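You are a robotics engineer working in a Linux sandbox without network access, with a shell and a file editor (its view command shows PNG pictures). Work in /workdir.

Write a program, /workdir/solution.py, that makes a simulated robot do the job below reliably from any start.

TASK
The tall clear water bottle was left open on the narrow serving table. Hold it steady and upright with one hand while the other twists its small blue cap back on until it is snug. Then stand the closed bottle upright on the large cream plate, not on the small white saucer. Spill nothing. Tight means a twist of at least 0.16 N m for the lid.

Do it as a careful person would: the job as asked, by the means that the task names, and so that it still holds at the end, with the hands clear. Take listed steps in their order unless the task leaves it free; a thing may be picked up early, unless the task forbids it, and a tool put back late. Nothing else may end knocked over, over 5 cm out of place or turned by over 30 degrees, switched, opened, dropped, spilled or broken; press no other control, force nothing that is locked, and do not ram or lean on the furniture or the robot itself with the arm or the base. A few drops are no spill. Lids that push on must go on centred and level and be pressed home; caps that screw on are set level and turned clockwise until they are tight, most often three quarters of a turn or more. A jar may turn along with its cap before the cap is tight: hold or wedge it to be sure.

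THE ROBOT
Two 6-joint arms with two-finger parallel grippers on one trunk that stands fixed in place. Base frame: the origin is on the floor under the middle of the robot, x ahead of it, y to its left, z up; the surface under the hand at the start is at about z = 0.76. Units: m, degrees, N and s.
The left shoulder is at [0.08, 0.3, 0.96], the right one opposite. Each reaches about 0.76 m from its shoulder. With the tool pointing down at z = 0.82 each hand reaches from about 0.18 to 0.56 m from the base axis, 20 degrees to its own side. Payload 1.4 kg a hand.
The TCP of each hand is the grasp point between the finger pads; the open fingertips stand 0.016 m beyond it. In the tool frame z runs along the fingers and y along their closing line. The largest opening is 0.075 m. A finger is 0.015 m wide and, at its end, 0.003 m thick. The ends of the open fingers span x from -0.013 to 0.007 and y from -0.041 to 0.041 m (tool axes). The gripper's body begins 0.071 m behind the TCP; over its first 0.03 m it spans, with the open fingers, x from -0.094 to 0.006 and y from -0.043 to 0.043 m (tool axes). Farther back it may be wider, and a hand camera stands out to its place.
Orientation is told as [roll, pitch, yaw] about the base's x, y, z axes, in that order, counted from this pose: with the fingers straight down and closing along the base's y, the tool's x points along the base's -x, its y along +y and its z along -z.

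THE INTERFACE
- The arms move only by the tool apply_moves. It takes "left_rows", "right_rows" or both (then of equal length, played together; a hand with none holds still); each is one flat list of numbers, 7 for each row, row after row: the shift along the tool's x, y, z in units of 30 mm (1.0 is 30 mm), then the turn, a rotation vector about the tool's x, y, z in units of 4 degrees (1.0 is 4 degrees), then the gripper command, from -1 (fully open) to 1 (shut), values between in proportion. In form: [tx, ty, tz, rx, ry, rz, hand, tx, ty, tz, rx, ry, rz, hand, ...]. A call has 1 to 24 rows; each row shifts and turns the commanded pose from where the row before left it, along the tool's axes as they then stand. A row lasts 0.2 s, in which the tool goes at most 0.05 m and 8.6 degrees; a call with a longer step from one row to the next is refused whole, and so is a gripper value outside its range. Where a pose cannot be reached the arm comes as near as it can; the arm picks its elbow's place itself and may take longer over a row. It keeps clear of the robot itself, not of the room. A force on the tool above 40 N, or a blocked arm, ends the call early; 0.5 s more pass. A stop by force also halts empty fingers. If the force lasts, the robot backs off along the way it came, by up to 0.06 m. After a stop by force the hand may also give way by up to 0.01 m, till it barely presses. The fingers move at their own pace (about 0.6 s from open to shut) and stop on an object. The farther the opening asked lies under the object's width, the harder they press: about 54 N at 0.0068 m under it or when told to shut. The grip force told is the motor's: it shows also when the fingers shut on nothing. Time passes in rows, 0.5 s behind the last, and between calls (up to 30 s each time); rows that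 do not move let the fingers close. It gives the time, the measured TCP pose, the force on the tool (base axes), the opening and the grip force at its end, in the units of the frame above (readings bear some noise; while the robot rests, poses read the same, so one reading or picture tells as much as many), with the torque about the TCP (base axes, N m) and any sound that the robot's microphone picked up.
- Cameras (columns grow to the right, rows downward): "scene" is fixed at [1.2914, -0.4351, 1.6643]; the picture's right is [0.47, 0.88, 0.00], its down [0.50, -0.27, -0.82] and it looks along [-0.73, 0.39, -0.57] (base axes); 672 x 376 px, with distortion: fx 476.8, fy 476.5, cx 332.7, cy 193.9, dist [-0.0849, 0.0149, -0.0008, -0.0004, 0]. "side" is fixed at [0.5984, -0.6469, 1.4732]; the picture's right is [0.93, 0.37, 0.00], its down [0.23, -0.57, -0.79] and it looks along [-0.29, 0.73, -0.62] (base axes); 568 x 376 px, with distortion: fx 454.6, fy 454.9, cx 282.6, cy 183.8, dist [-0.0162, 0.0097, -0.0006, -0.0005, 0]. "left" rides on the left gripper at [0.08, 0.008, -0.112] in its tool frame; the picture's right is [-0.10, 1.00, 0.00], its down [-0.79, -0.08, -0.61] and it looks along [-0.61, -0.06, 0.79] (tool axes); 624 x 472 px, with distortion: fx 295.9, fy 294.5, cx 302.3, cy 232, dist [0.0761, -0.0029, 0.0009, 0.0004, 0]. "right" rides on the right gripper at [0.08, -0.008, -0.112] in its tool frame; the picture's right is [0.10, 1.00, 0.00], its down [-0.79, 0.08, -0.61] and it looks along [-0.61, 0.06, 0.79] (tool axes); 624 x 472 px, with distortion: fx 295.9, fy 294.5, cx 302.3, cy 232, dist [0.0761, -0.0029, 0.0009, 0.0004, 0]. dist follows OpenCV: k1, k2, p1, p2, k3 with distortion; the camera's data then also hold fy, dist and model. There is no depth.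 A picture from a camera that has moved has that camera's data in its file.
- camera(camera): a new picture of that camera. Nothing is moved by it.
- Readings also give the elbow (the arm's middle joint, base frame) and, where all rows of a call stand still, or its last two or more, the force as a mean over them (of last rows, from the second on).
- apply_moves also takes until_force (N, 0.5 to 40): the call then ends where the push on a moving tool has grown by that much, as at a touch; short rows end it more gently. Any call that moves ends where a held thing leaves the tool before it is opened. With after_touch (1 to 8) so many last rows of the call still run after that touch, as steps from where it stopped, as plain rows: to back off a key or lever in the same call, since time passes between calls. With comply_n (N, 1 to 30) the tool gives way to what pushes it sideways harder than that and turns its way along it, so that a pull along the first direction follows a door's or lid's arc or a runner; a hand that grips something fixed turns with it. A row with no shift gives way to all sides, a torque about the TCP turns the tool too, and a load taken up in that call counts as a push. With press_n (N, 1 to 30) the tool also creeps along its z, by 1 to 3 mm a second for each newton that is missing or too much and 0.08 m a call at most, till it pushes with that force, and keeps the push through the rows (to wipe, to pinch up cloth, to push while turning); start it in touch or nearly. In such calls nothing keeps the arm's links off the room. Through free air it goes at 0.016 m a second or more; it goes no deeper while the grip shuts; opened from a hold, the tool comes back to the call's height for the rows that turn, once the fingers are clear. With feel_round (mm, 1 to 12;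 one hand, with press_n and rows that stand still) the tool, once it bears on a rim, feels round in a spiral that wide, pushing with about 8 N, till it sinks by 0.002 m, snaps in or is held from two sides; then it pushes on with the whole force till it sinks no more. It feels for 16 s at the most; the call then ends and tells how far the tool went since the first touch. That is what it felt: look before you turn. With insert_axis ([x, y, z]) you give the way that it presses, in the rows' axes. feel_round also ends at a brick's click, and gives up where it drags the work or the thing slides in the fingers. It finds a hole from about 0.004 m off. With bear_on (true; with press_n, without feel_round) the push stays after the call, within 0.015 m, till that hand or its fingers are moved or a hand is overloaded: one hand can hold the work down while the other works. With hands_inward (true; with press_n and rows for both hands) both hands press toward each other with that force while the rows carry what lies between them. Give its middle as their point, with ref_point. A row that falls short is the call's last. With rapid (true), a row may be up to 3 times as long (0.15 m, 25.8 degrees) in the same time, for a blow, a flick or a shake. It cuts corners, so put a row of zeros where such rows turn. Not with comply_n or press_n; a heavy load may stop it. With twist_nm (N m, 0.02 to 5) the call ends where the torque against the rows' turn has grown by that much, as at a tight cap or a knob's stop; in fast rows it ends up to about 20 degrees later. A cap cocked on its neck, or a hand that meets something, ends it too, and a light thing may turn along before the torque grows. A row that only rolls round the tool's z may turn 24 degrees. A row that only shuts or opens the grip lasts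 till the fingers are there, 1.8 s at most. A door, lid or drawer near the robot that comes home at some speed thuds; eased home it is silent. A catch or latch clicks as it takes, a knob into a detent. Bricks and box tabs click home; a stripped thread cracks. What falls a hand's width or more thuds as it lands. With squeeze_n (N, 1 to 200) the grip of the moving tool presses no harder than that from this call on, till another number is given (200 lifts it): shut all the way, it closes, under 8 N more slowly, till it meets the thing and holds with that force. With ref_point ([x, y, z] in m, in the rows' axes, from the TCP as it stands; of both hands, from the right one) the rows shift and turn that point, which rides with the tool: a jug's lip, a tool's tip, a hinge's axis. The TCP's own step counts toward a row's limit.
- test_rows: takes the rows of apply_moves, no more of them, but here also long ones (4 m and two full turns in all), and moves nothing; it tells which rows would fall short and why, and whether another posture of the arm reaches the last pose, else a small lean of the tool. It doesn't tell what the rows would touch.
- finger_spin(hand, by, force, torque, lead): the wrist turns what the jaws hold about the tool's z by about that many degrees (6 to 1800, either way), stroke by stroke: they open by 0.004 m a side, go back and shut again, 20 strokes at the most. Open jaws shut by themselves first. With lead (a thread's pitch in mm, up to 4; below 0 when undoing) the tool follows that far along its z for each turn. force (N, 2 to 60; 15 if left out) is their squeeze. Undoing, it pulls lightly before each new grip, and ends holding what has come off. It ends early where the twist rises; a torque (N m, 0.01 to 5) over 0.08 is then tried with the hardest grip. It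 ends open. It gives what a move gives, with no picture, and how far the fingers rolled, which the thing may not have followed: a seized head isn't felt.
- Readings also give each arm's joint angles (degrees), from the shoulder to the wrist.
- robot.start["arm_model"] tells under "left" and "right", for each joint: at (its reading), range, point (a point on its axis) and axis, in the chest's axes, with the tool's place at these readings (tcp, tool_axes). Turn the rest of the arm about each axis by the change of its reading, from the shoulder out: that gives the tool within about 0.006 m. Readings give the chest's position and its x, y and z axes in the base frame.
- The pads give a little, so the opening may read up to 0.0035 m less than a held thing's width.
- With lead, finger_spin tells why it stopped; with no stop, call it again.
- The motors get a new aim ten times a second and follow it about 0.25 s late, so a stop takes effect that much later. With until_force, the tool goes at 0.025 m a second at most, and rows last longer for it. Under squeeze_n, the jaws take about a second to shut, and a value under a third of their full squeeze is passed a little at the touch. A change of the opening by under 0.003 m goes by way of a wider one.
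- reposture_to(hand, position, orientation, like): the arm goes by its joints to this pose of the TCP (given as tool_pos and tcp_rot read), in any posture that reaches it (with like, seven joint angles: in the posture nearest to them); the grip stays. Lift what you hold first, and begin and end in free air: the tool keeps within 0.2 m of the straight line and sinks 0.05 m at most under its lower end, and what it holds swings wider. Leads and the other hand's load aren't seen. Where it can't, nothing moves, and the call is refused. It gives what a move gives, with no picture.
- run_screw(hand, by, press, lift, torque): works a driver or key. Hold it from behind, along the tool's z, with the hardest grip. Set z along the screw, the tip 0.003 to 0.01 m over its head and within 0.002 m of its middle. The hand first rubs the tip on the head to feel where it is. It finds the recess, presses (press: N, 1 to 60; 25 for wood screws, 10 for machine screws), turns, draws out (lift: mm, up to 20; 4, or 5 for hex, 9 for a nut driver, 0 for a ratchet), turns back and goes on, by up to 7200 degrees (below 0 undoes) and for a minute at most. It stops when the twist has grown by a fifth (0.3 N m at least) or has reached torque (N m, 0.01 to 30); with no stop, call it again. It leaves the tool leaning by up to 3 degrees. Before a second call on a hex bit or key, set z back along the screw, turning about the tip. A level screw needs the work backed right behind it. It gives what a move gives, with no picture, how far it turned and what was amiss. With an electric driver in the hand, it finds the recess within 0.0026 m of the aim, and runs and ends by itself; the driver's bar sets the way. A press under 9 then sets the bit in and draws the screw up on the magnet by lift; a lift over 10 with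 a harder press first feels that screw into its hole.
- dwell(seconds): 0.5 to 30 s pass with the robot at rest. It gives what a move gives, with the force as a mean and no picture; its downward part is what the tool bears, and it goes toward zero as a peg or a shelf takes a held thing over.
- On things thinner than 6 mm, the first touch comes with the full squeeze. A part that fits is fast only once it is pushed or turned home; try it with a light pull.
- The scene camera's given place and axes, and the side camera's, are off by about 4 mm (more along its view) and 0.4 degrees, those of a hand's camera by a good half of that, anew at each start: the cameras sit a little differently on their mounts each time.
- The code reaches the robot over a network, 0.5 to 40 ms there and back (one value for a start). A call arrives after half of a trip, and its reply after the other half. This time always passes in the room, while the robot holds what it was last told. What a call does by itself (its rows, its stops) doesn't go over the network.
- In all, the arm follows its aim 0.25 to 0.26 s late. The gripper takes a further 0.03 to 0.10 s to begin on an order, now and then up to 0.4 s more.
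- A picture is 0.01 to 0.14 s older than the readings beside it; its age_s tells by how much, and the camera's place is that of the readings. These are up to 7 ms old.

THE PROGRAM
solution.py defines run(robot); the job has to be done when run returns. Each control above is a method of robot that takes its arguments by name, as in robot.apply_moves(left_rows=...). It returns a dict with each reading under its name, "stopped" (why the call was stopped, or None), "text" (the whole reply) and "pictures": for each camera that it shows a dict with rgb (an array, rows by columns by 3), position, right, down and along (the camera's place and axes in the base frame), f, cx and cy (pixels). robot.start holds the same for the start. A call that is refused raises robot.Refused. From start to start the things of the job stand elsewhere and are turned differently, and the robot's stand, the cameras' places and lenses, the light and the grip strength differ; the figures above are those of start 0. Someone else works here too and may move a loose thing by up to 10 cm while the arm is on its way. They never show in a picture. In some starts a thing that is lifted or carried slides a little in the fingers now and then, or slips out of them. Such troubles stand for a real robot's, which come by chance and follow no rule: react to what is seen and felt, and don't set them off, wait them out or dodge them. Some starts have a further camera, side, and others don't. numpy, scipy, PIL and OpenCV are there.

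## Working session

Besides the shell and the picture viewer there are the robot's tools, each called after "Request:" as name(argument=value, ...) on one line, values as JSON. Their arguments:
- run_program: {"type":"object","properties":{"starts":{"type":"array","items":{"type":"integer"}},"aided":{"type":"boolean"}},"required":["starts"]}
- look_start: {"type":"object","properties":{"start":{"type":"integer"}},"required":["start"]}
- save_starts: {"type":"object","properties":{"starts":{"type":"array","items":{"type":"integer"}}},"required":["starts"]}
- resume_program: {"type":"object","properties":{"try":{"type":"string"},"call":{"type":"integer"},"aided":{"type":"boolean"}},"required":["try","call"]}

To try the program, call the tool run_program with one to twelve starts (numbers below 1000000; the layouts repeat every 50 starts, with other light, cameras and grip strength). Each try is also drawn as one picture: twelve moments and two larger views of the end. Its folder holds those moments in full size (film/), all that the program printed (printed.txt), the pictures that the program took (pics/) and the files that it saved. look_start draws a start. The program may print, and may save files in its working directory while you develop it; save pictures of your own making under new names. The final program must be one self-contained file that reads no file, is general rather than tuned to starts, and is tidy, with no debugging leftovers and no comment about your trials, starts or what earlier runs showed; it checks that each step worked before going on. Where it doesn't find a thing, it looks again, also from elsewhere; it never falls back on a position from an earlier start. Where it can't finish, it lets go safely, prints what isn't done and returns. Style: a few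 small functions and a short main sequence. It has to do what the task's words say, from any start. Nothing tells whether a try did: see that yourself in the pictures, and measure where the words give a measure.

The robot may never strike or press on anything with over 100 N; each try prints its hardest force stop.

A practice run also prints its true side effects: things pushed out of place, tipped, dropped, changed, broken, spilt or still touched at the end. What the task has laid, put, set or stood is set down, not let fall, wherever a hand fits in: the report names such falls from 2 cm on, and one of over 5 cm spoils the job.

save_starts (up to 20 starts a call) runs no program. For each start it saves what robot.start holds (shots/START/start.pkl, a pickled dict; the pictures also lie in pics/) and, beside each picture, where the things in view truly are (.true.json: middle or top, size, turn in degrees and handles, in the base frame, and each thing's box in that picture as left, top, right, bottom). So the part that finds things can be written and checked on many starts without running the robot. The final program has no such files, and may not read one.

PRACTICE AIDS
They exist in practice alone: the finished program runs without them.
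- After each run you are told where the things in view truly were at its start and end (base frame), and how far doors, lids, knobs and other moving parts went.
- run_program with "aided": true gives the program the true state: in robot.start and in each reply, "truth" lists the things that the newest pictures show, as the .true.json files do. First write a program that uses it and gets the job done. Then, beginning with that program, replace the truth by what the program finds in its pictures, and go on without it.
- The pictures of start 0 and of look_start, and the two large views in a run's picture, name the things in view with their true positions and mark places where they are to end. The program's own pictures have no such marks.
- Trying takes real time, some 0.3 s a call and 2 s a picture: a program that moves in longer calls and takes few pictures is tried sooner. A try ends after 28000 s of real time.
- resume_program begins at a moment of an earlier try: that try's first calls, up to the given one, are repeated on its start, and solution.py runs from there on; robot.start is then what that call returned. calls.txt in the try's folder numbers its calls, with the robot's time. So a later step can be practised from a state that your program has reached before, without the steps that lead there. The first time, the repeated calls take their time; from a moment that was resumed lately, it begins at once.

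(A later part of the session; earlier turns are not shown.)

```bash
cd /workdir/dev; ls; cat final.sh; ./final.sh; cp ../solution.py final_v3.py; wc ../solution.py
```

```text
a.txt
b.png
b.txt
bak1
bak10
bak2
bak3
bak4
bak5
bak6
bak7
bak8
bak9
base0.py
build.sh
caps.pkl
crop.py
dbg.py
e1.py
e10.py
e11.py
e2.py
e3.py
e4.py
e5.py
e6.py
e7.py
e8.py
e9.py
f1.py
final.sh
final_v1.py
final_v2.py
geo.py
grid.py
hover.pkl
kin.py
lib.py
m1.py
m2.py
mont.py
neck.pkl
neck2_A100.pkl
neck2_S3.pkl
neck_A100.pkl
neck_A25.pkl
neck_A50.pkl
neck_L1.pkl
neck_N0.5.pkl
neck_N1.pkl
neck_S3.pkl
neck_S6.pkl
o.png
o2.png
p0_head.py
p1_arm.py
p2_see.py
p3_job.py
p3_old.py
pm.py
rect.py
sc0.png
sc1.png
sc2.png
sd0.png
seq.pkl
show.py
sight.pkl
sv0.pkl
sv1.pkl
t1.py
t10.py
t100.py
t101.py
t102.py
t103.py
t11.py
t12.py
t13.py
t14.py
t15.py
t16.py
t2.py
t20.py
t21.py
t22.py
t23.py
t24.py
t25.py
t26.py
t27.py
t28.py
t29.py
t3.py
t30.py
t31.py
t32.py
t33.py
t34.py
t35.py
t36.py
t37.py
t38.py
t39.py
t4.py
t40.py
t41.py
t42.py
t43.py
t44.py
t45.py
t46.py
t47.py
t48.py
t49.py
t5.py
t50.py
t51.py
t52.py
t53.py
t54.py
t55.py
t56.py
t57.py
t58.py
t59.py
t6.py
t60.py
t61.py
t62.py
t63.py
t64.py
t65.py
t66.py
t67.py
t68.py
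t69.py
t7.py
t70.py
t70_0.pkl
t70_1.pkl
t71.py
t72.py
t73.py
t74.py
t75.py
t76.py
t76_0.pkl
t76_1.pkl
t77.py
t78.py
t79.py
t79_0.pkl
t79_1.pkl
t8.py
t80.py
t81.py
t81_0.pkl
t81_1.pkl
t82.py
t83.py
t84.py
t85.py
t86.py
t87.py
t88.py
t89.py
t9.py
t90.py
t91.py
t92.py
t92_0.pkl
t92_1.pkl
t93.py
t94.pkl
t94.py
t95.py
t96.py
t97.py
t98.py
t99.py
t99_0.pkl
t99_1.pkl
v1.py
watch.pkl
x_back.py
x_centre.py
x_confirm.py
x_depth.py
x_force.py
x_hop.py
x_look.py
x_moved.py
x_off.py
x_pinch.py
x_rel.py
x_side.py
x_test.py
x_tight.py
#!/bin/sh
cd /workdir/dev; cat p0_head.py p1_arm.py p2_see.py p3_job.py | grep -v '#D$' > ../solution.py
python - <<'P'
import ast,builtins,re
src=open('/workdir/solution.py').read(); t=ast.parse(src)
names=[n for n in ast.walk(t) if isinstance(n,ast.Name)]
stored={n.id for n in names if isinstance(n.ctx,ast.Store)}|{n.name for n in ast.walk(t) if isinstance(n,(ast.FunctionDef,ast.ClassDef,ast.ExceptHandler))}|{a.arg for a in ast.walk(t) if isinstance(a,ast.arg)}|{(a.asname or a.name) for a in ast.walk(t) if isinstance(a,ast.alias)}
print('undefined',{n.id for n in names if isinstance(n.ctx,ast.Load)}-stored-set(dir(builtins)))
print('used once',[s for s in stored if s and len(re.findall(r'\b'+s+r'\b',src))==1])
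for f in ast.walk(t):
    if isinstance(f,ast.FunctionDef):
        N=[n for n in ast.walk(f) if isinstance(n,ast.Name)]
        u=({n.id for n in N if isinstance(n.ctx,ast.Store)}|{a.arg for a in f.args.args})-{n.id for n in N if isinstance(n.ctx,ast.Load)}-{'_','self'}
        if u: print('unused in',f.name,u)
print(len(src.splitlines()),'lines; longest',max(map(len,src.splitlines())))
P
undefined set()
used once []
1051 lines; longest 131
 1051  6313 49854 ../solution.py
```

```bash
cd /workdir; sed -n 1,520p solution.py
```

```text
"""Screw the cap onto the open water bottle, then stand the bottle on the large plate."""
from contextlib import suppress
from functools import lru_cache

import cv2
import numpy as np
from scipy.optimize import least_squares
from scipy.spatial.transform import Rotation

UP = np.array([0.0, 0.0, 1.0])
TOOL_DOWN = np.diag([-1.0, 1.0, -1.0])
TABLE = 0.76
JOINT_STIFFNESS = np.array([80, 80, 80, 10, 10, 10])


class Trouble(Exception):
    """A step that did not work."""


# ---------------------------------------------------------------- geometry

def unit(v):
    return v / (np.linalg.norm(v, axis=-1, keepdims=True) + 1e-12)


def turn(degrees):
    return Rotation.from_rotvec(np.radians(degrees)).as_matrix()


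def angles(matrix):
    return np.degrees(Rotation.from_matrix(matrix).as_rotvec())


def facing(yaw, pitch):
    """Tool axes with the fingers heading along yaw and pointing pitch degrees below level."""
    return turn(yaw * UP) @ turn([0, pitch - 90, 0]) @ TOOL_DOWN


def yaw_of(rot):
    return float(np.degrees(np.arctan2(-rot[0, 1], rot[1, 1])))


def pitch_of(rot):
    return float(np.degrees(np.arctan2(-rot[2, 2], -rot[2, 0])))


def heading(yaw):
    return turn(yaw * UP)[:, 0]


def at_height(p, z):
    return np.array([p[0], p[1], z])


def apart(a, b):
    return float(np.hypot(a[0] - b[0], a[1] - b[1]))


# ---------------------------------------------------------------- moving

class Arm:
    """One arm: keeps track of its commanded pose and commands only what its joints can reach."""

    def __init__(self, robot, name):
        self.robot, self.name, self.grip, self.load = robot, name, -1.0, 0.0
        self.first_height, self.grip_height, self.slips, self.missed_grips = 0.0, 0.0, 0, 0
        self.pitch, self.picked_at, self.table, self.slant = 90, None, TABLE, 0.0
        model, chest = robot.start["arm_model"][name], np.array(robot.start["chest position"])
        joints = [i for i, axis in enumerate(model["axis"]) if any(axis)]
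        self.zero, limits, points, axes = (np.array(model[key], float)[joints] for key in ("at", "range", "point", "axis"))
        self.limits = np.array([limits[:, 0] + [3, 3, 36, 3, 3, 3], limits[:, 1] - 3])
        self.points, self.axes = points + chest, unit(axes)
        self.tcp_zero = model["tcp"] + chest
        self.rot_zero = Rotation.from_matrix(np.transpose(model["tool_axes"])).as_matrix()
        self.base = at_height(self.points[0], 0)
        self.read(robot.start)
        self.aim, self.aim_rot = self.goal, self.goal_rot = self.pos, self.rot

    def read(self, reply):
        self.pos = np.array(reply[self.name + "_tool_pos"])
        self.rot = Rotation.from_euler("xyz", reply[self.name + "_tcp_rot"], degrees=True).as_matrix() @ TOOL_DOWN
        self.gap = reply[self.name + "_finger_gap"]
        self.force, self.moment = np.array(reply[self.name + "_wrist_force"]), np.array(reply[self.name + "_moment"])

    def bearing(self, p):
        return float(np.degrees(np.arctan2(p[1] - self.base[1], p[0] - self.base[0])))

    def polar(self, radius, yaw, z):
        return self.base + radius * heading(yaw) + z * UP

    def links(self, joints):
        """The places of the joints and of the tool, the joints' axes and the tool's axes at these joint angles."""
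        rot, shift, points, axes = np.eye(3), np.zeros(3), [], []
        for point, axis, step in zip(self.points, self.axes, turn(self.axes * (joints - self.zero)[:, None])):
            points.append(rot @ point + shift)
            axes.append(rot @ axis)
            rot, shift = rot @ step, shift + rot @ (point - step @ point)
        return np.array(points + [rot @ self.tcp_zero + shift]), axes, rot @ self.rot_zero

    def chain(self, joints):
        """Tool position, tool axes and Jacobian at these joint angles."""
        points, axes, rot = self.links(joints)
        return points[-1], rot, np.c_[np.cross(axes, points[-1] - points[:-1]), axes].T

    def skeleton(self):
        """Points along the arm as it stands."""
        points = self.links(self.posture(self.pos, self.rot)[0])[0]
        return np.linspace(points[:-1], points[1:], 10).reshape(-1, 3)

    def posture(self, pos, rot):
        """The joint angles that come nearest to a pose, and by how much (m) they miss it."""
        weights = np.array([1, 1, 1, 0.3, 0.3, 0.3])

        def miss(joints):
            reached, reached_rot, _ = self.chain(joints)
            return weights * np.r_[reached - pos, np.radians(angles(reached_rot @ rot.T))]

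        swing = self.zero[0] + self.axes[0, 2] * (self.bearing(pos) - self.bearing(self.tcp_zero))
        fit = least_squares(miss, np.clip([swing, 35, 105, 0, 90, 0], *self.limits), bounds=self.limits, max_nfev=30,
                            jac=lambda joints: np.radians(weights[:, None] * self.chain(joints)[2]), gtol=1e-10)
        return fit.x, np.linalg.norm(fit.fun)

    def reaches(self, pos, rot, spare=4):
        joints, miss = self.posture(pos, rot)
        return miss < 0.001 and (np.abs(self.limits - joints) > spare).all()

    def play(self, poses, **options):
        """Command a list of poses, one a row. Returns why the robot stopped early, or None."""
        for first in range(0, len(poses), 24):
            rows, aim, aim_rot = [], self.aim, self.aim_rot
            for pos, rot in poses[first:first + 24]:
                pos, rot, _ = self.chain(self.posture(pos, rot)[0])
                rows += [*(aim_rot.T @ (pos - aim) / 0.03), *(angles(aim_rot.T @ rot) / 4), self.grip]
                aim, aim_rot = pos, rot
            reply = self.robot.apply_moves(**{self.name + "_rows": [float(v) for v in rows]}, **options)
            self.read(reply)
            if "passed its limit" in reply["text"] and reply[self.name + "_joint angles"][3] < 48:
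                self.limits[0, 2] = min(self.limits[0, 2] + 4, 50)  # with the elbow near straight, friction reads as force
            if reply["stopped"] or "out of reach" in reply["text"]:
                self.aim, self.aim_rot = self.pos, self.rot
                return reply["stopped"]
            self.aim, self.aim_rot = aim, aim_rot
        return None

    def arc(self, pos, rot, to_pos, to_rot):
        """The way between two poses round the arm's base: its length, its turn and the pose at a share of it."""
        begin, end = (np.array([apart(p, self.base), self.bearing(p), p[2]]) for p in (pos, to_pos))
        swing = end[1] - begin[1]
        twist = angles(rot.T @ turn(-swing * UP) @ to_rot)
        return (np.linalg.norm((end - begin) * [1, np.radians(max(begin[0], end[0])), 1]),
                np.linalg.norm(rot @ twist + swing * UP),
                lambda share: (self.polar(*(begin + share * (end - begin))), turn(share * swing * UP) @ rot @ turn(share * twist)))

    def glide(self, pos, rot, speed=0.15, **options):
        """Ease the commanded pose to a new one."""
        length, degrees, along = self.arc(self.aim, self.aim_rot, pos, rot)
        count = int(1 + 1.5 * max(length / speed / 0.2, degrees / 7))
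        t = np.arange(1, count + 1) / count
        return self.play([along(share) for share in t * t * (3 - 2 * t)], **options)

    def braced(self, pos, rot, load):
        """What to command so that the soft joints, giving way under a load (N), bring the tool to a pose."""
        jacobian = self.chain(self.posture(pos, rot)[0])[2]
        sag = jacobian @ (jacobian[2] * load / JOINT_STIFFNESS)
        return pos + sag[:3], turn(np.degrees(sag[3:])) @ rot

    def bear(self, poses, load):
        """Go through poses with a load in the hand: pull a little harder than it needs, then leave a part of it to friction."""
        rows = [(self.aim, self.aim_rot)]
        for pos, rot in poses:
            length, _, along = self.arc(*rows[-1], *self.braced(pos, rot, 1.25 * load))
            rows += [along(share) for share in np.linspace(0, 1, int(length / 0.035) + 4)[1:]]
        self.goal, self.goal_rot, self.load = pos, rot, load
        return self.play(rows[1:] + [rows[-1], self.braced(pos, rot, 0.75 * load)])

    def move(self, pos, rot=None, **options):
        self.goal, self.goal_rot = pos, self.goal_rot if rot is None else rot
        if stop := self.glide(self.goal, self.goal_rot, **options):
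            raise Trouble(stop)

    def reach(self, pos, rot=None, **options):
        """Go to a pose in free air and work off what friction has left of the way."""
        self.move(pos, rot, **options)
        for _ in range(3):
            shift, twist = pos - self.pos, angles(self.goal_rot @ self.rot.T)
            if np.linalg.norm(shift) < 0.0012 and np.linalg.norm(twist) < 0.7:
                break
            self.glide(self.aim + 0.8 * shift, turn(0.7 * twist) @ self.aim_rot)
        if np.linalg.norm(pos - self.pos) > 0.012:
            raise Trouble(f"the {self.name} hand did not get to its place")

    def fingers(self, grip, **options):
        self.grip = grip
        self.play([(self.aim, self.aim_rot)], **options)

    def look(self):
        return View(self.robot.camera(camera=self.name)["pictures"][self.name])


# ---------------------------------------------------------------- seeing
# A pose is (x, y, z, lean_x, lean_y): the foot of a round thing and the slant of its axis.
# Pixels and picture directions are complex numbers, column + 1j * row.

class View:
    """A picture, with the means to score how well the outlines of round things lie on its edges."""

    def __init__(self, picture, doubt=0.025):
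        self.lens, self.doubt = picture, doubt
        self.origin = np.array(picture["position"], float)
        self.axes = np.array([picture[key] for key in ("right", "down", "along")], float)
        rgb = picture["rgb"].astype(np.float32)
        log, root = np.log(rgb + 15), np.sqrt(rgb + 5) / 3
        self.layers = {"light": log.mean(2), "blue": log[..., 2] - log[..., 0], "tint": root[..., 2] - root[..., 0]}
        self.mask = np.ones(rgb.shape[:2], np.float32)

    def ignore(self, points, radius):
        """Disregard the edges that are seen on balls round these points."""
        for point, pixel in zip(points, self.lathe(points @ np.eye(3, 5), 0, 0, [0])[:, 0]):
            size = radius * self.lens["f"] / np.linalg.norm(point - self.origin)
            cv2.circle(self.mask, (int(pixel.real), int(pixel.imag)), int(size), 0, -1)

    def table_poses(self):
        """Upright poses on the table within the arms' range, about three pixels apart."""
        lens = self.lens
        rows, columns = np.mgrid[0:lens["rgb"].shape[0]:3, 0:lens["rgb"].shape[1]:3].reshape(2, -1)
        rays = np.c_[(columns - lens["cx"]) / lens["f"], (rows - lens["cy"]) / lens["fy"], np.ones(len(rows))] @ self.axes
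        rays = rays[rays[:, 2] < -0.1]
        feet = self.origin + rays * (TABLE - self.origin[2]) / rays[:, 2:]
        feet = feet[(feet[:, 0] > -0.1) & (np.hypot(feet[:, 0], abs(feet[:, 1]) - 0.3) < 0.85)][:30000]
        return np.c_[feet, np.zeros((len(feet), 2))]

    def lathe(self, poses, radius, height, angle):
        """Pixels of points on round things; angle 0 faces the camera and rising angles run anticlockwise."""
        foot, axis = poses[:, :3] - self.origin, axis_of(poses)
        side = unit(np.cross(foot, axis))
        frame = np.float32(np.stack([foot, axis, np.cross(side, axis), side]) @ self.axes.T).transpose(0, 2, 1)[..., None]
        radius, height, angle = np.float32(radius), np.float32(height), np.float32(np.radians(angle))
        x, y, depth = frame[0] + height * frame[1] + radius * np.cos(angle) * frame[2] + radius * np.sin(angle) * frame[3]
        x, y, lens = x / np.maximum(depth, 1e-3), y / np.maximum(depth, 1e-3), self.lens
        square = np.minimum(x * x + y * y, 2)
        bend = 1 + square * (float(lens["dist"][0]) + square * float(lens["dist"][1]))
        return x * bend * float(lens["f"]) + float(lens["cx"]) + 1j * (y * bend * float(lens["fy"]) + float(lens["cy"]))

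    def flanks(self, poses, low, high, count=6):
        """Pixels of the two silhouette lines of a cone, given by (radius, height) at its ends."""
        radius, height = np.linspace(low, high, count).T
        away = self.origin - poses[:, None, :3]
        taper = (high[0] - low[0]) / (high[1] - low[1])
        cosine = (radius + taper * (away[..., 2] - height)) / np.hypot(away[..., 0], away[..., 1])
        angle = np.degrees(np.arccos(np.clip(cosine, -0.9, 0.9)))
        return self.lathe(poses, radius, height, angle), self.lathe(poses, radius, height, -angle)[:, ::-1]

    def mean(self, pixels, layer):
        return sample(self.layers[layer], pixels).mean(1)

    @lru_cache(16)
    def edges(self, layer, blur, power, faint):
        image = cv2.GaussianBlur(self.layers[layer], (0, 0), 0.8)
        slope = (cv2.Sobel(image, -1, 1, 0) + 1j * cv2.Sobel(image, -1, 0, 1)) / 8
        field = self.mask * (slope / np.hypot(abs(slope), faint)) ** power
        return cv2.GaussianBlur(np.dstack([field.real, field.imag]), (0, 0), blur)

    def match(self, curves, layer, blur, signed=True, faint=0.04):
        """-1..1 for each curve: how far the layer has an edge along it (if signed: rising to its left)."""
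        power, step = 1 if signed else 2, np.diff(curves)
        field = sample(self.edges(layer, blur, power, faint), curves[:, 1:] - step / 2)
        normal = (-1j * step / (abs(step) + 1e-9)) ** power
        return (field[..., 0] * normal.real + field[..., 1] * normal.imag).mean(1)


def sample(image, pixels):
    return cv2.remap(image, np.float32(pixels.real), np.float32(pixels.imag), cv2.INTER_LINEAR)


def axis_of(pose):
    return unit(np.concatenate([pose[..., 3:5], np.ones_like(pose[..., :1])], -1))


NEAR_ARC, LABEL_TOP = np.linspace(-65, 65, 8), 0.108
BODY = [((0.0304, 0.01), (0.0304, 0.058)), ((0.0315, 0.062), (0.0315, 0.13)), ((0.029, 0.14), (0.014, 0.18))]


def bottle_outline(view, poses, blur, weights):
    return sum(weight / 2 * view.match(line, "light", blur, signed=False)
               for weight, cone in zip(weights, BODY) for line in view.flanks(poses, *cone))


def bottle_from_afar(view, poses, blur):
    """The bottle's outline, with a pale label that has a blue lower border."""
    low, high = (view.lathe(poses, 0.0315, height, NEAR_ARC) for height in (0.059, 0.1085))
    sides = sum(view.match(line, "light", blur) for line in view.flanks(poses, (0.0315, 0.07), (0.0315, 0.108), 4))
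    label = sides - view.match(high, "light", blur) + view.match(low, "blue", blur)
    below, pale, above = (view.mean(view.lathe(poses, radius, height, NEAR_ARC[2:6]), "light")
                          for radius, height in ((0.03, 0.035), (0.0315, 0.092), (0.022, 0.16)))
    contrast = np.clip(0.7 + 2 * (pale - np.minimum(below, above)), 0.7, 1)
    return (bottle_outline(view, poses, blur, (0.2, 0.2, 0.2)) + 0.1 * label) * contrast


def bottle_close(view, poses, blur):
    """The bottle's outline and its label: a blue border, low at the back and high in front, and a blue line on top."""
    def border(height, blur):
        arc = view.lathe(poses, 0.0315, height, NEAR_ARC)
        return view.match(arc, "light", blur) - view.match(arc, "blue", blur)

    foot, top = (view.match(view.lathe(poses, 0.0315, height, NEAR_ARC), "blue", blur) for height in (0.061, 0.1095))
    inner = np.minimum(0.8 * border(0.064, blur).clip(0) + 1.2 * border(0.0775, max(blur, 2)).clip(0), 1.6)
    label = 0.135 * foot + 0.07 * inner - 0.14 * border(LABEL_TOP, blur) - 0.1 * top
    return bottle_outline(view, poses, blur, (0.1, 0.2, 0.25)) + label


def bottle_held(view, poses, blur):
    """The same; the pose is that of the label's top."""
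    return bottle_close(view, poses - LABEL_TOP * axis_of(poses) @ np.eye(3, 5), blur)


def cap_lying(view, poses, blur):
    """A blue disc: the near half of its lower rim, its sides and the far half of its upper rim."""
    angle = np.interp(range(25), [0, 8, 12, 20, 24], [-90, 90, 90, 270, 270])
    height = np.interp(range(25), [0, 8, 12, 20, 24], [0, 0, 0.013, 0.013, 0])
    outline = view.lathe(poses, 0.0155, height, angle)
    inside = view.mean(view.lathe(poses, 0.008, 0.008, np.arange(0, 360, 60)), "blue")
    return view.match(outline, "blue", blur, faint=0.08) * np.clip(0.7 + inside, 0, 1)


def drum(view, poses, blur, radius, low, high):
    """The near lower rim and the sides of a blue cylinder."""
    angle = np.r_[[-85] * 4, np.linspace(-75, 75, 13), [85] * 4]
    height = np.interp(range(len(angle)), [0, 3, 17, 20], [high, low, low, high])
    return view.match(view.lathe(poses, radius, height, angle), "tint", blur, faint=0.15)


def cap_held(view, poses, blur):
    return drum(view, poses, blur, 0.0155, 0, 0.009)


def neck_open(view, poses, blur):
    """The blue ring round the bottle's neck; the pose is that of the mouth above it."""
    inner = view.lathe(poses, 0.0144, -0.0123, np.linspace(-100, 100, 17))
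    return (drum(view, poses, blur, 0.0157, -0.0159, -0.0123) - view.match(inner, "tint", blur, faint=0.15)) / 2


def neck_capped(view, poses, blur):
    """The ring and the cap above it; the pose is that of the mouth."""
    return drum(view, poses, blur, 0.0157, -0.0159, 0.003)


def cap_side(view, mouth):
    """How blue the picture is where the side of a cap on the neck would be."""
    return view.mean(view.lathe(np.r_[mouth, 0, 0][None], 0.0155, -0.001, NEAR_ARC[2:6]), "blue")[0]


def cap_on_rim(view, poses, blur):
    """The cap level with the mouth. In place of a slant the pose holds the cap's offset from the mouth, 1 mm a degree."""
    cap, offset = poses * [1, 1, 1, 0, 0], np.degrees(poses[:, 3:]) / 1000 @ np.eye(2, 5)
    return 0.4 * cap_held(view, cap, blur) + 0.6 * neck_open(view, cap - offset, blur)


def plate_lying(view, poses, blur):
    """A pale disc of the large plate's size."""
    return view.match(view.lathe(poses, 0.099, 0.02, np.linspace(0, 360, 33)), "light", blur, faint=0.08)


CLUTTER = {bottle_from_afar: 0.48, cap_lying: 0.66, plate_lying: 0.6}


def fit(view, thing, guess, sideways, along, up=0.0, lean=0.0, count=2000):
    """The best pose of a thing within the given distances (m) and lean (degrees) of a guess, and its score."""
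    ahead = unit((guess[:3] - view.origin) * [1, 1, 0])
    across, lean = np.cross(UP, ahead), np.radians(lean)
    spread = np.zeros((5, 5))
    spread[:3, :3], spread[3:, 3:] = [sideways * across, along * ahead, up * UP], lean * np.eye(2)
    random = np.random.default_rng(0)
    steps = random.uniform(-1, 1, (4 * count, 5))
    for stage, blur in enumerate((3, 2, 2, 1, 1, 1, 0.5, 0.5, 0.5)):
        scores = thing(view, guess + steps @ spread, blur)
        best = steps[np.argsort(-scores)[:max(count // 40 >> stage, 4)]]
        shape = np.r_[0.12 * 0.6 ** stage * np.eye(5), (best - best.mean(0)) / np.sqrt(4 * len(best))]
        steps = random.permutation(np.resize(best, (count, 5))) + random.normal(size=(count, len(shape))) @ shape
        steps = np.r_[best, steps.clip(-1.3, 1.3)]
    return guess + best[0] @ spread, float(scores.max())


@lru_cache(48)
def sightings(view, thing, most=3):
    """The likeliest places of a thing on the table in one view, as (foot, score)."""
    poses, found = view.table_poses(), []
    scores = thing(view, poses, 2) if len(poses) else []
    while len(poses) and len(found) < most:
        peak = poses[np.argmax(scores)]
        size = np.linalg.norm(peak[:3] - view.origin)
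        pose, score = fit(view, thing, peak, 0.01 * size, 0.03 * size, 0.4 * view.doubt, 100 * view.doubt, count=200)
        found.append((pose[:3], score))
        others = np.linalg.norm(poses - peak, axis=1) > 0.05
        poses, scores = poses[others], scores[others]
    return found


def locate(views, thing, near=None, hidden=0.0):
    """The place on the table that the views agree on best for a thing of which a share may be hidden, or None."""
    floor = CLUTTER[thing] * (1 - hidden)
    seen = [(foot, (score - floor) ** 2, view) for view in views for foot, score in sightings(view, thing)
            if score > floor and (near is None or apart(foot, near) < 0.17)]
    groups = [[max(close, key=lambda sight: sight[1]) for view in views
               if (close := [sight for sight in seen if sight[2] is view and apart(sight[0], foot) < 5 * view.doubt])]
              for foot, _, _ in seen]
    best = max(groups, key=lambda group: sum(vote for _, vote, _ in group), default=[])
    if sum(vote for _, vote, _ in best) < 0.03:
        return None
    weights = [vote / view.doubt ** 4 for _, vote, view in best]
    return at_height(np.average([foot for foot, _, _ in best], 0, weights), TABLE)


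def fixed_views(robot):
    return [View(robot.camera(camera=name)["pictures"][name], doubt=0.012)
            for name in ("scene", "side") if name in robot.start["pictures"]]

# ---------------------------------------------------------------- finding

STATIONS = [("right", 45, 62), ("right", 10, 70), ("right", -25, 72), ("left", -45, 60), ("left", 0, 72),
            ("left", 45, 84), ("left", 90, 84), ("left", 20, 62), ("left", -25, 84),
            ("right", -45, 62), ("right", -10, 60), ("right", 25, 84)]


def park(arm, yaw=None, pitch=70):
    """Raise the hand above everything and draw it in; there its reading shows what it is commanded to."""
    if arm.aim[2] < 1.02:
        arm.move(arm.aim + 0.03 * UP, arm.aim_rot, speed=0.08)
        arm.move(at_height(arm.aim, 1.05), facing(yaw_of(arm.aim_rot), min(65, pitch_of(arm.aim_rot) + 25)))
    yaw = {"left": 0, "right": -20}[arm.name] if yaw is None else yaw
    arm.move(arm.polar(0.25, yaw, 1.08), facing(yaw, pitch), speed=0.24)
    if np.linalg.norm(arm.aim - arm.pos) > 0.009 or np.linalg.norm(angles(arm.aim_rot @ arm.rot.T)) > 2:
        arm.aim, arm.aim_rot = arm.pos, arm.rot
        arm.move(arm.goal)


def survey(arms, things):
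    """Look over the table with the given arms, from one station after another, until the things are found."""
    views = fixed_views(arms[0].robot)
    stations = [(arm, yaw, pitch) for name, yaw, pitch in STATIONS for arm in arms if arm.name == name]
    for count, (arm, yaw, pitch) in enumerate(stations, 1):
        park(arm, yaw, pitch)
        views.append(arm.look())
        if count >= 2 * len(arms) + 1:
            places = [locate(views, thing) for thing in things]
            if all(place is not None for place in places):
                for arm in arms:
                    park(arm)
                return places
    raise Trouble("not everything was found on the table")


def table_spots(bottle, cap, plate):
    """Free places that must be on the table, since they lie between things that stand on it."""
    shares = np.linspace(0, 1, 16)
    ends = [plate + 0.06 * heading(yaw) for yaw in range(0, 360, 45)]
    spots = [(1 - a) * (bottle + b * (cap - bottle)) + a * end for a in shares for b in shares[:12:2] for end in ends]
    return [spot for spot in np.unique(np.round(spots, 2), axis=0) if apart(spot, plate) > 0.16]


def best_spot(spots, cost, allowed=lambda spot: True):
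    spot = next((spot for spot in sorted(spots, key=cost) if allowed(spot)), None)
    if spot is None:
        raise Trouble("no free place is within reach")
    return spot


# ---------------------------------------------------------------- the bottle

GRIP_HEIGHT, GRIP_PITCH, STAND_OFF = 0.089, 17, 0.11
BOTTLE_HEIGHT, BOTTLE_WEIGHT, PLATE_FLOOR = 0.213, 4.4, TABLE + 0.007


def side_yaws(arm, foot, back):
    """The headings, best first, for holding a bottle at this place with room before the trunk to come from so far back."""
    grip = at_height(foot, TABLE + GRIP_HEIGHT)
    for offset in (0, 15, -15, 30, -30, 45, -45, 60, -60):
        yaw = arm.bearing(foot) + offset
        way, rot = heading(yaw), facing(yaw, GRIP_PITCH)
        heel = grip - (back + 0.12) * way
        if apart(heel, arm.base) > 0.19 and (heel[0] > 0.215 or abs(heel[1]) > 0.3) and all(
                arm.reaches(p, rot) for p in (grip + 0.05 * UP + 0.015 * way, grip - back * way, grip - back * way + 0.04 * UP)):
            yield yaw


def side_yaw(arm, foot, back):
    return next(side_yaws(arm, foot, back), None)


def side_grip(pose, yaw, back):
    """The tool pose that is square to the bottle and so far short of holding it."""
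    tilt = Rotation.align_vectors(axis_of(pose), UP)[0].as_matrix()
    return pose[:3] + tilt @ (GRIP_HEIGHT * UP - back * heading(yaw)), tilt @ facing(yaw, GRIP_PITCH)


def holds_bottle(arm):
    """Whether the fingers are on the bottle's body, about where they first gripped it."""
    return arm.grip > 0 and 0.057 < arm.gap < 0.068 and arm.grip_height < arm.first_height + 0.02


def face_bottle(arm, foot):
    """Hold the hand high before the bottle, following it if it stands elsewhere. Returns its foot and the heading to it."""
    for _ in range(3):
        yaws = list(side_yaws(arm, foot, STAND_OFF))[:3]
        if not yaws:
            raise Trouble("the bottle is out of reach")
        yaw = yaws[arm.missed_grips % len(yaws)]
        arm.move(at_height(foot - 1.3 * STAND_OFF * heading(yaw), 1.02), facing(yaw, 55))
        seen = locate([arm.look()] + fixed_views(arm.robot), bottle_from_afar, near=foot)
        if seen is None or apart(seen, foot) < 0.045:
            return foot, yaw
        foot = seen
    raise Trouble("the bottle is not where it was seen")


def take_bottle(arm, place):
    """Come down before the bottle and grip it from the side. Returns where it was seen from afar."""
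    arm.fingers(-1)
    foot, yaw = face_bottle(arm, place)
    arm.missed_grips += 1
    arm.move(at_height(foot - 1.15 * STAND_OFF * heading(yaw), TABLE + GRIP_HEIGHT + 0.04), facing(yaw, GRIP_PITCH + 5))
```

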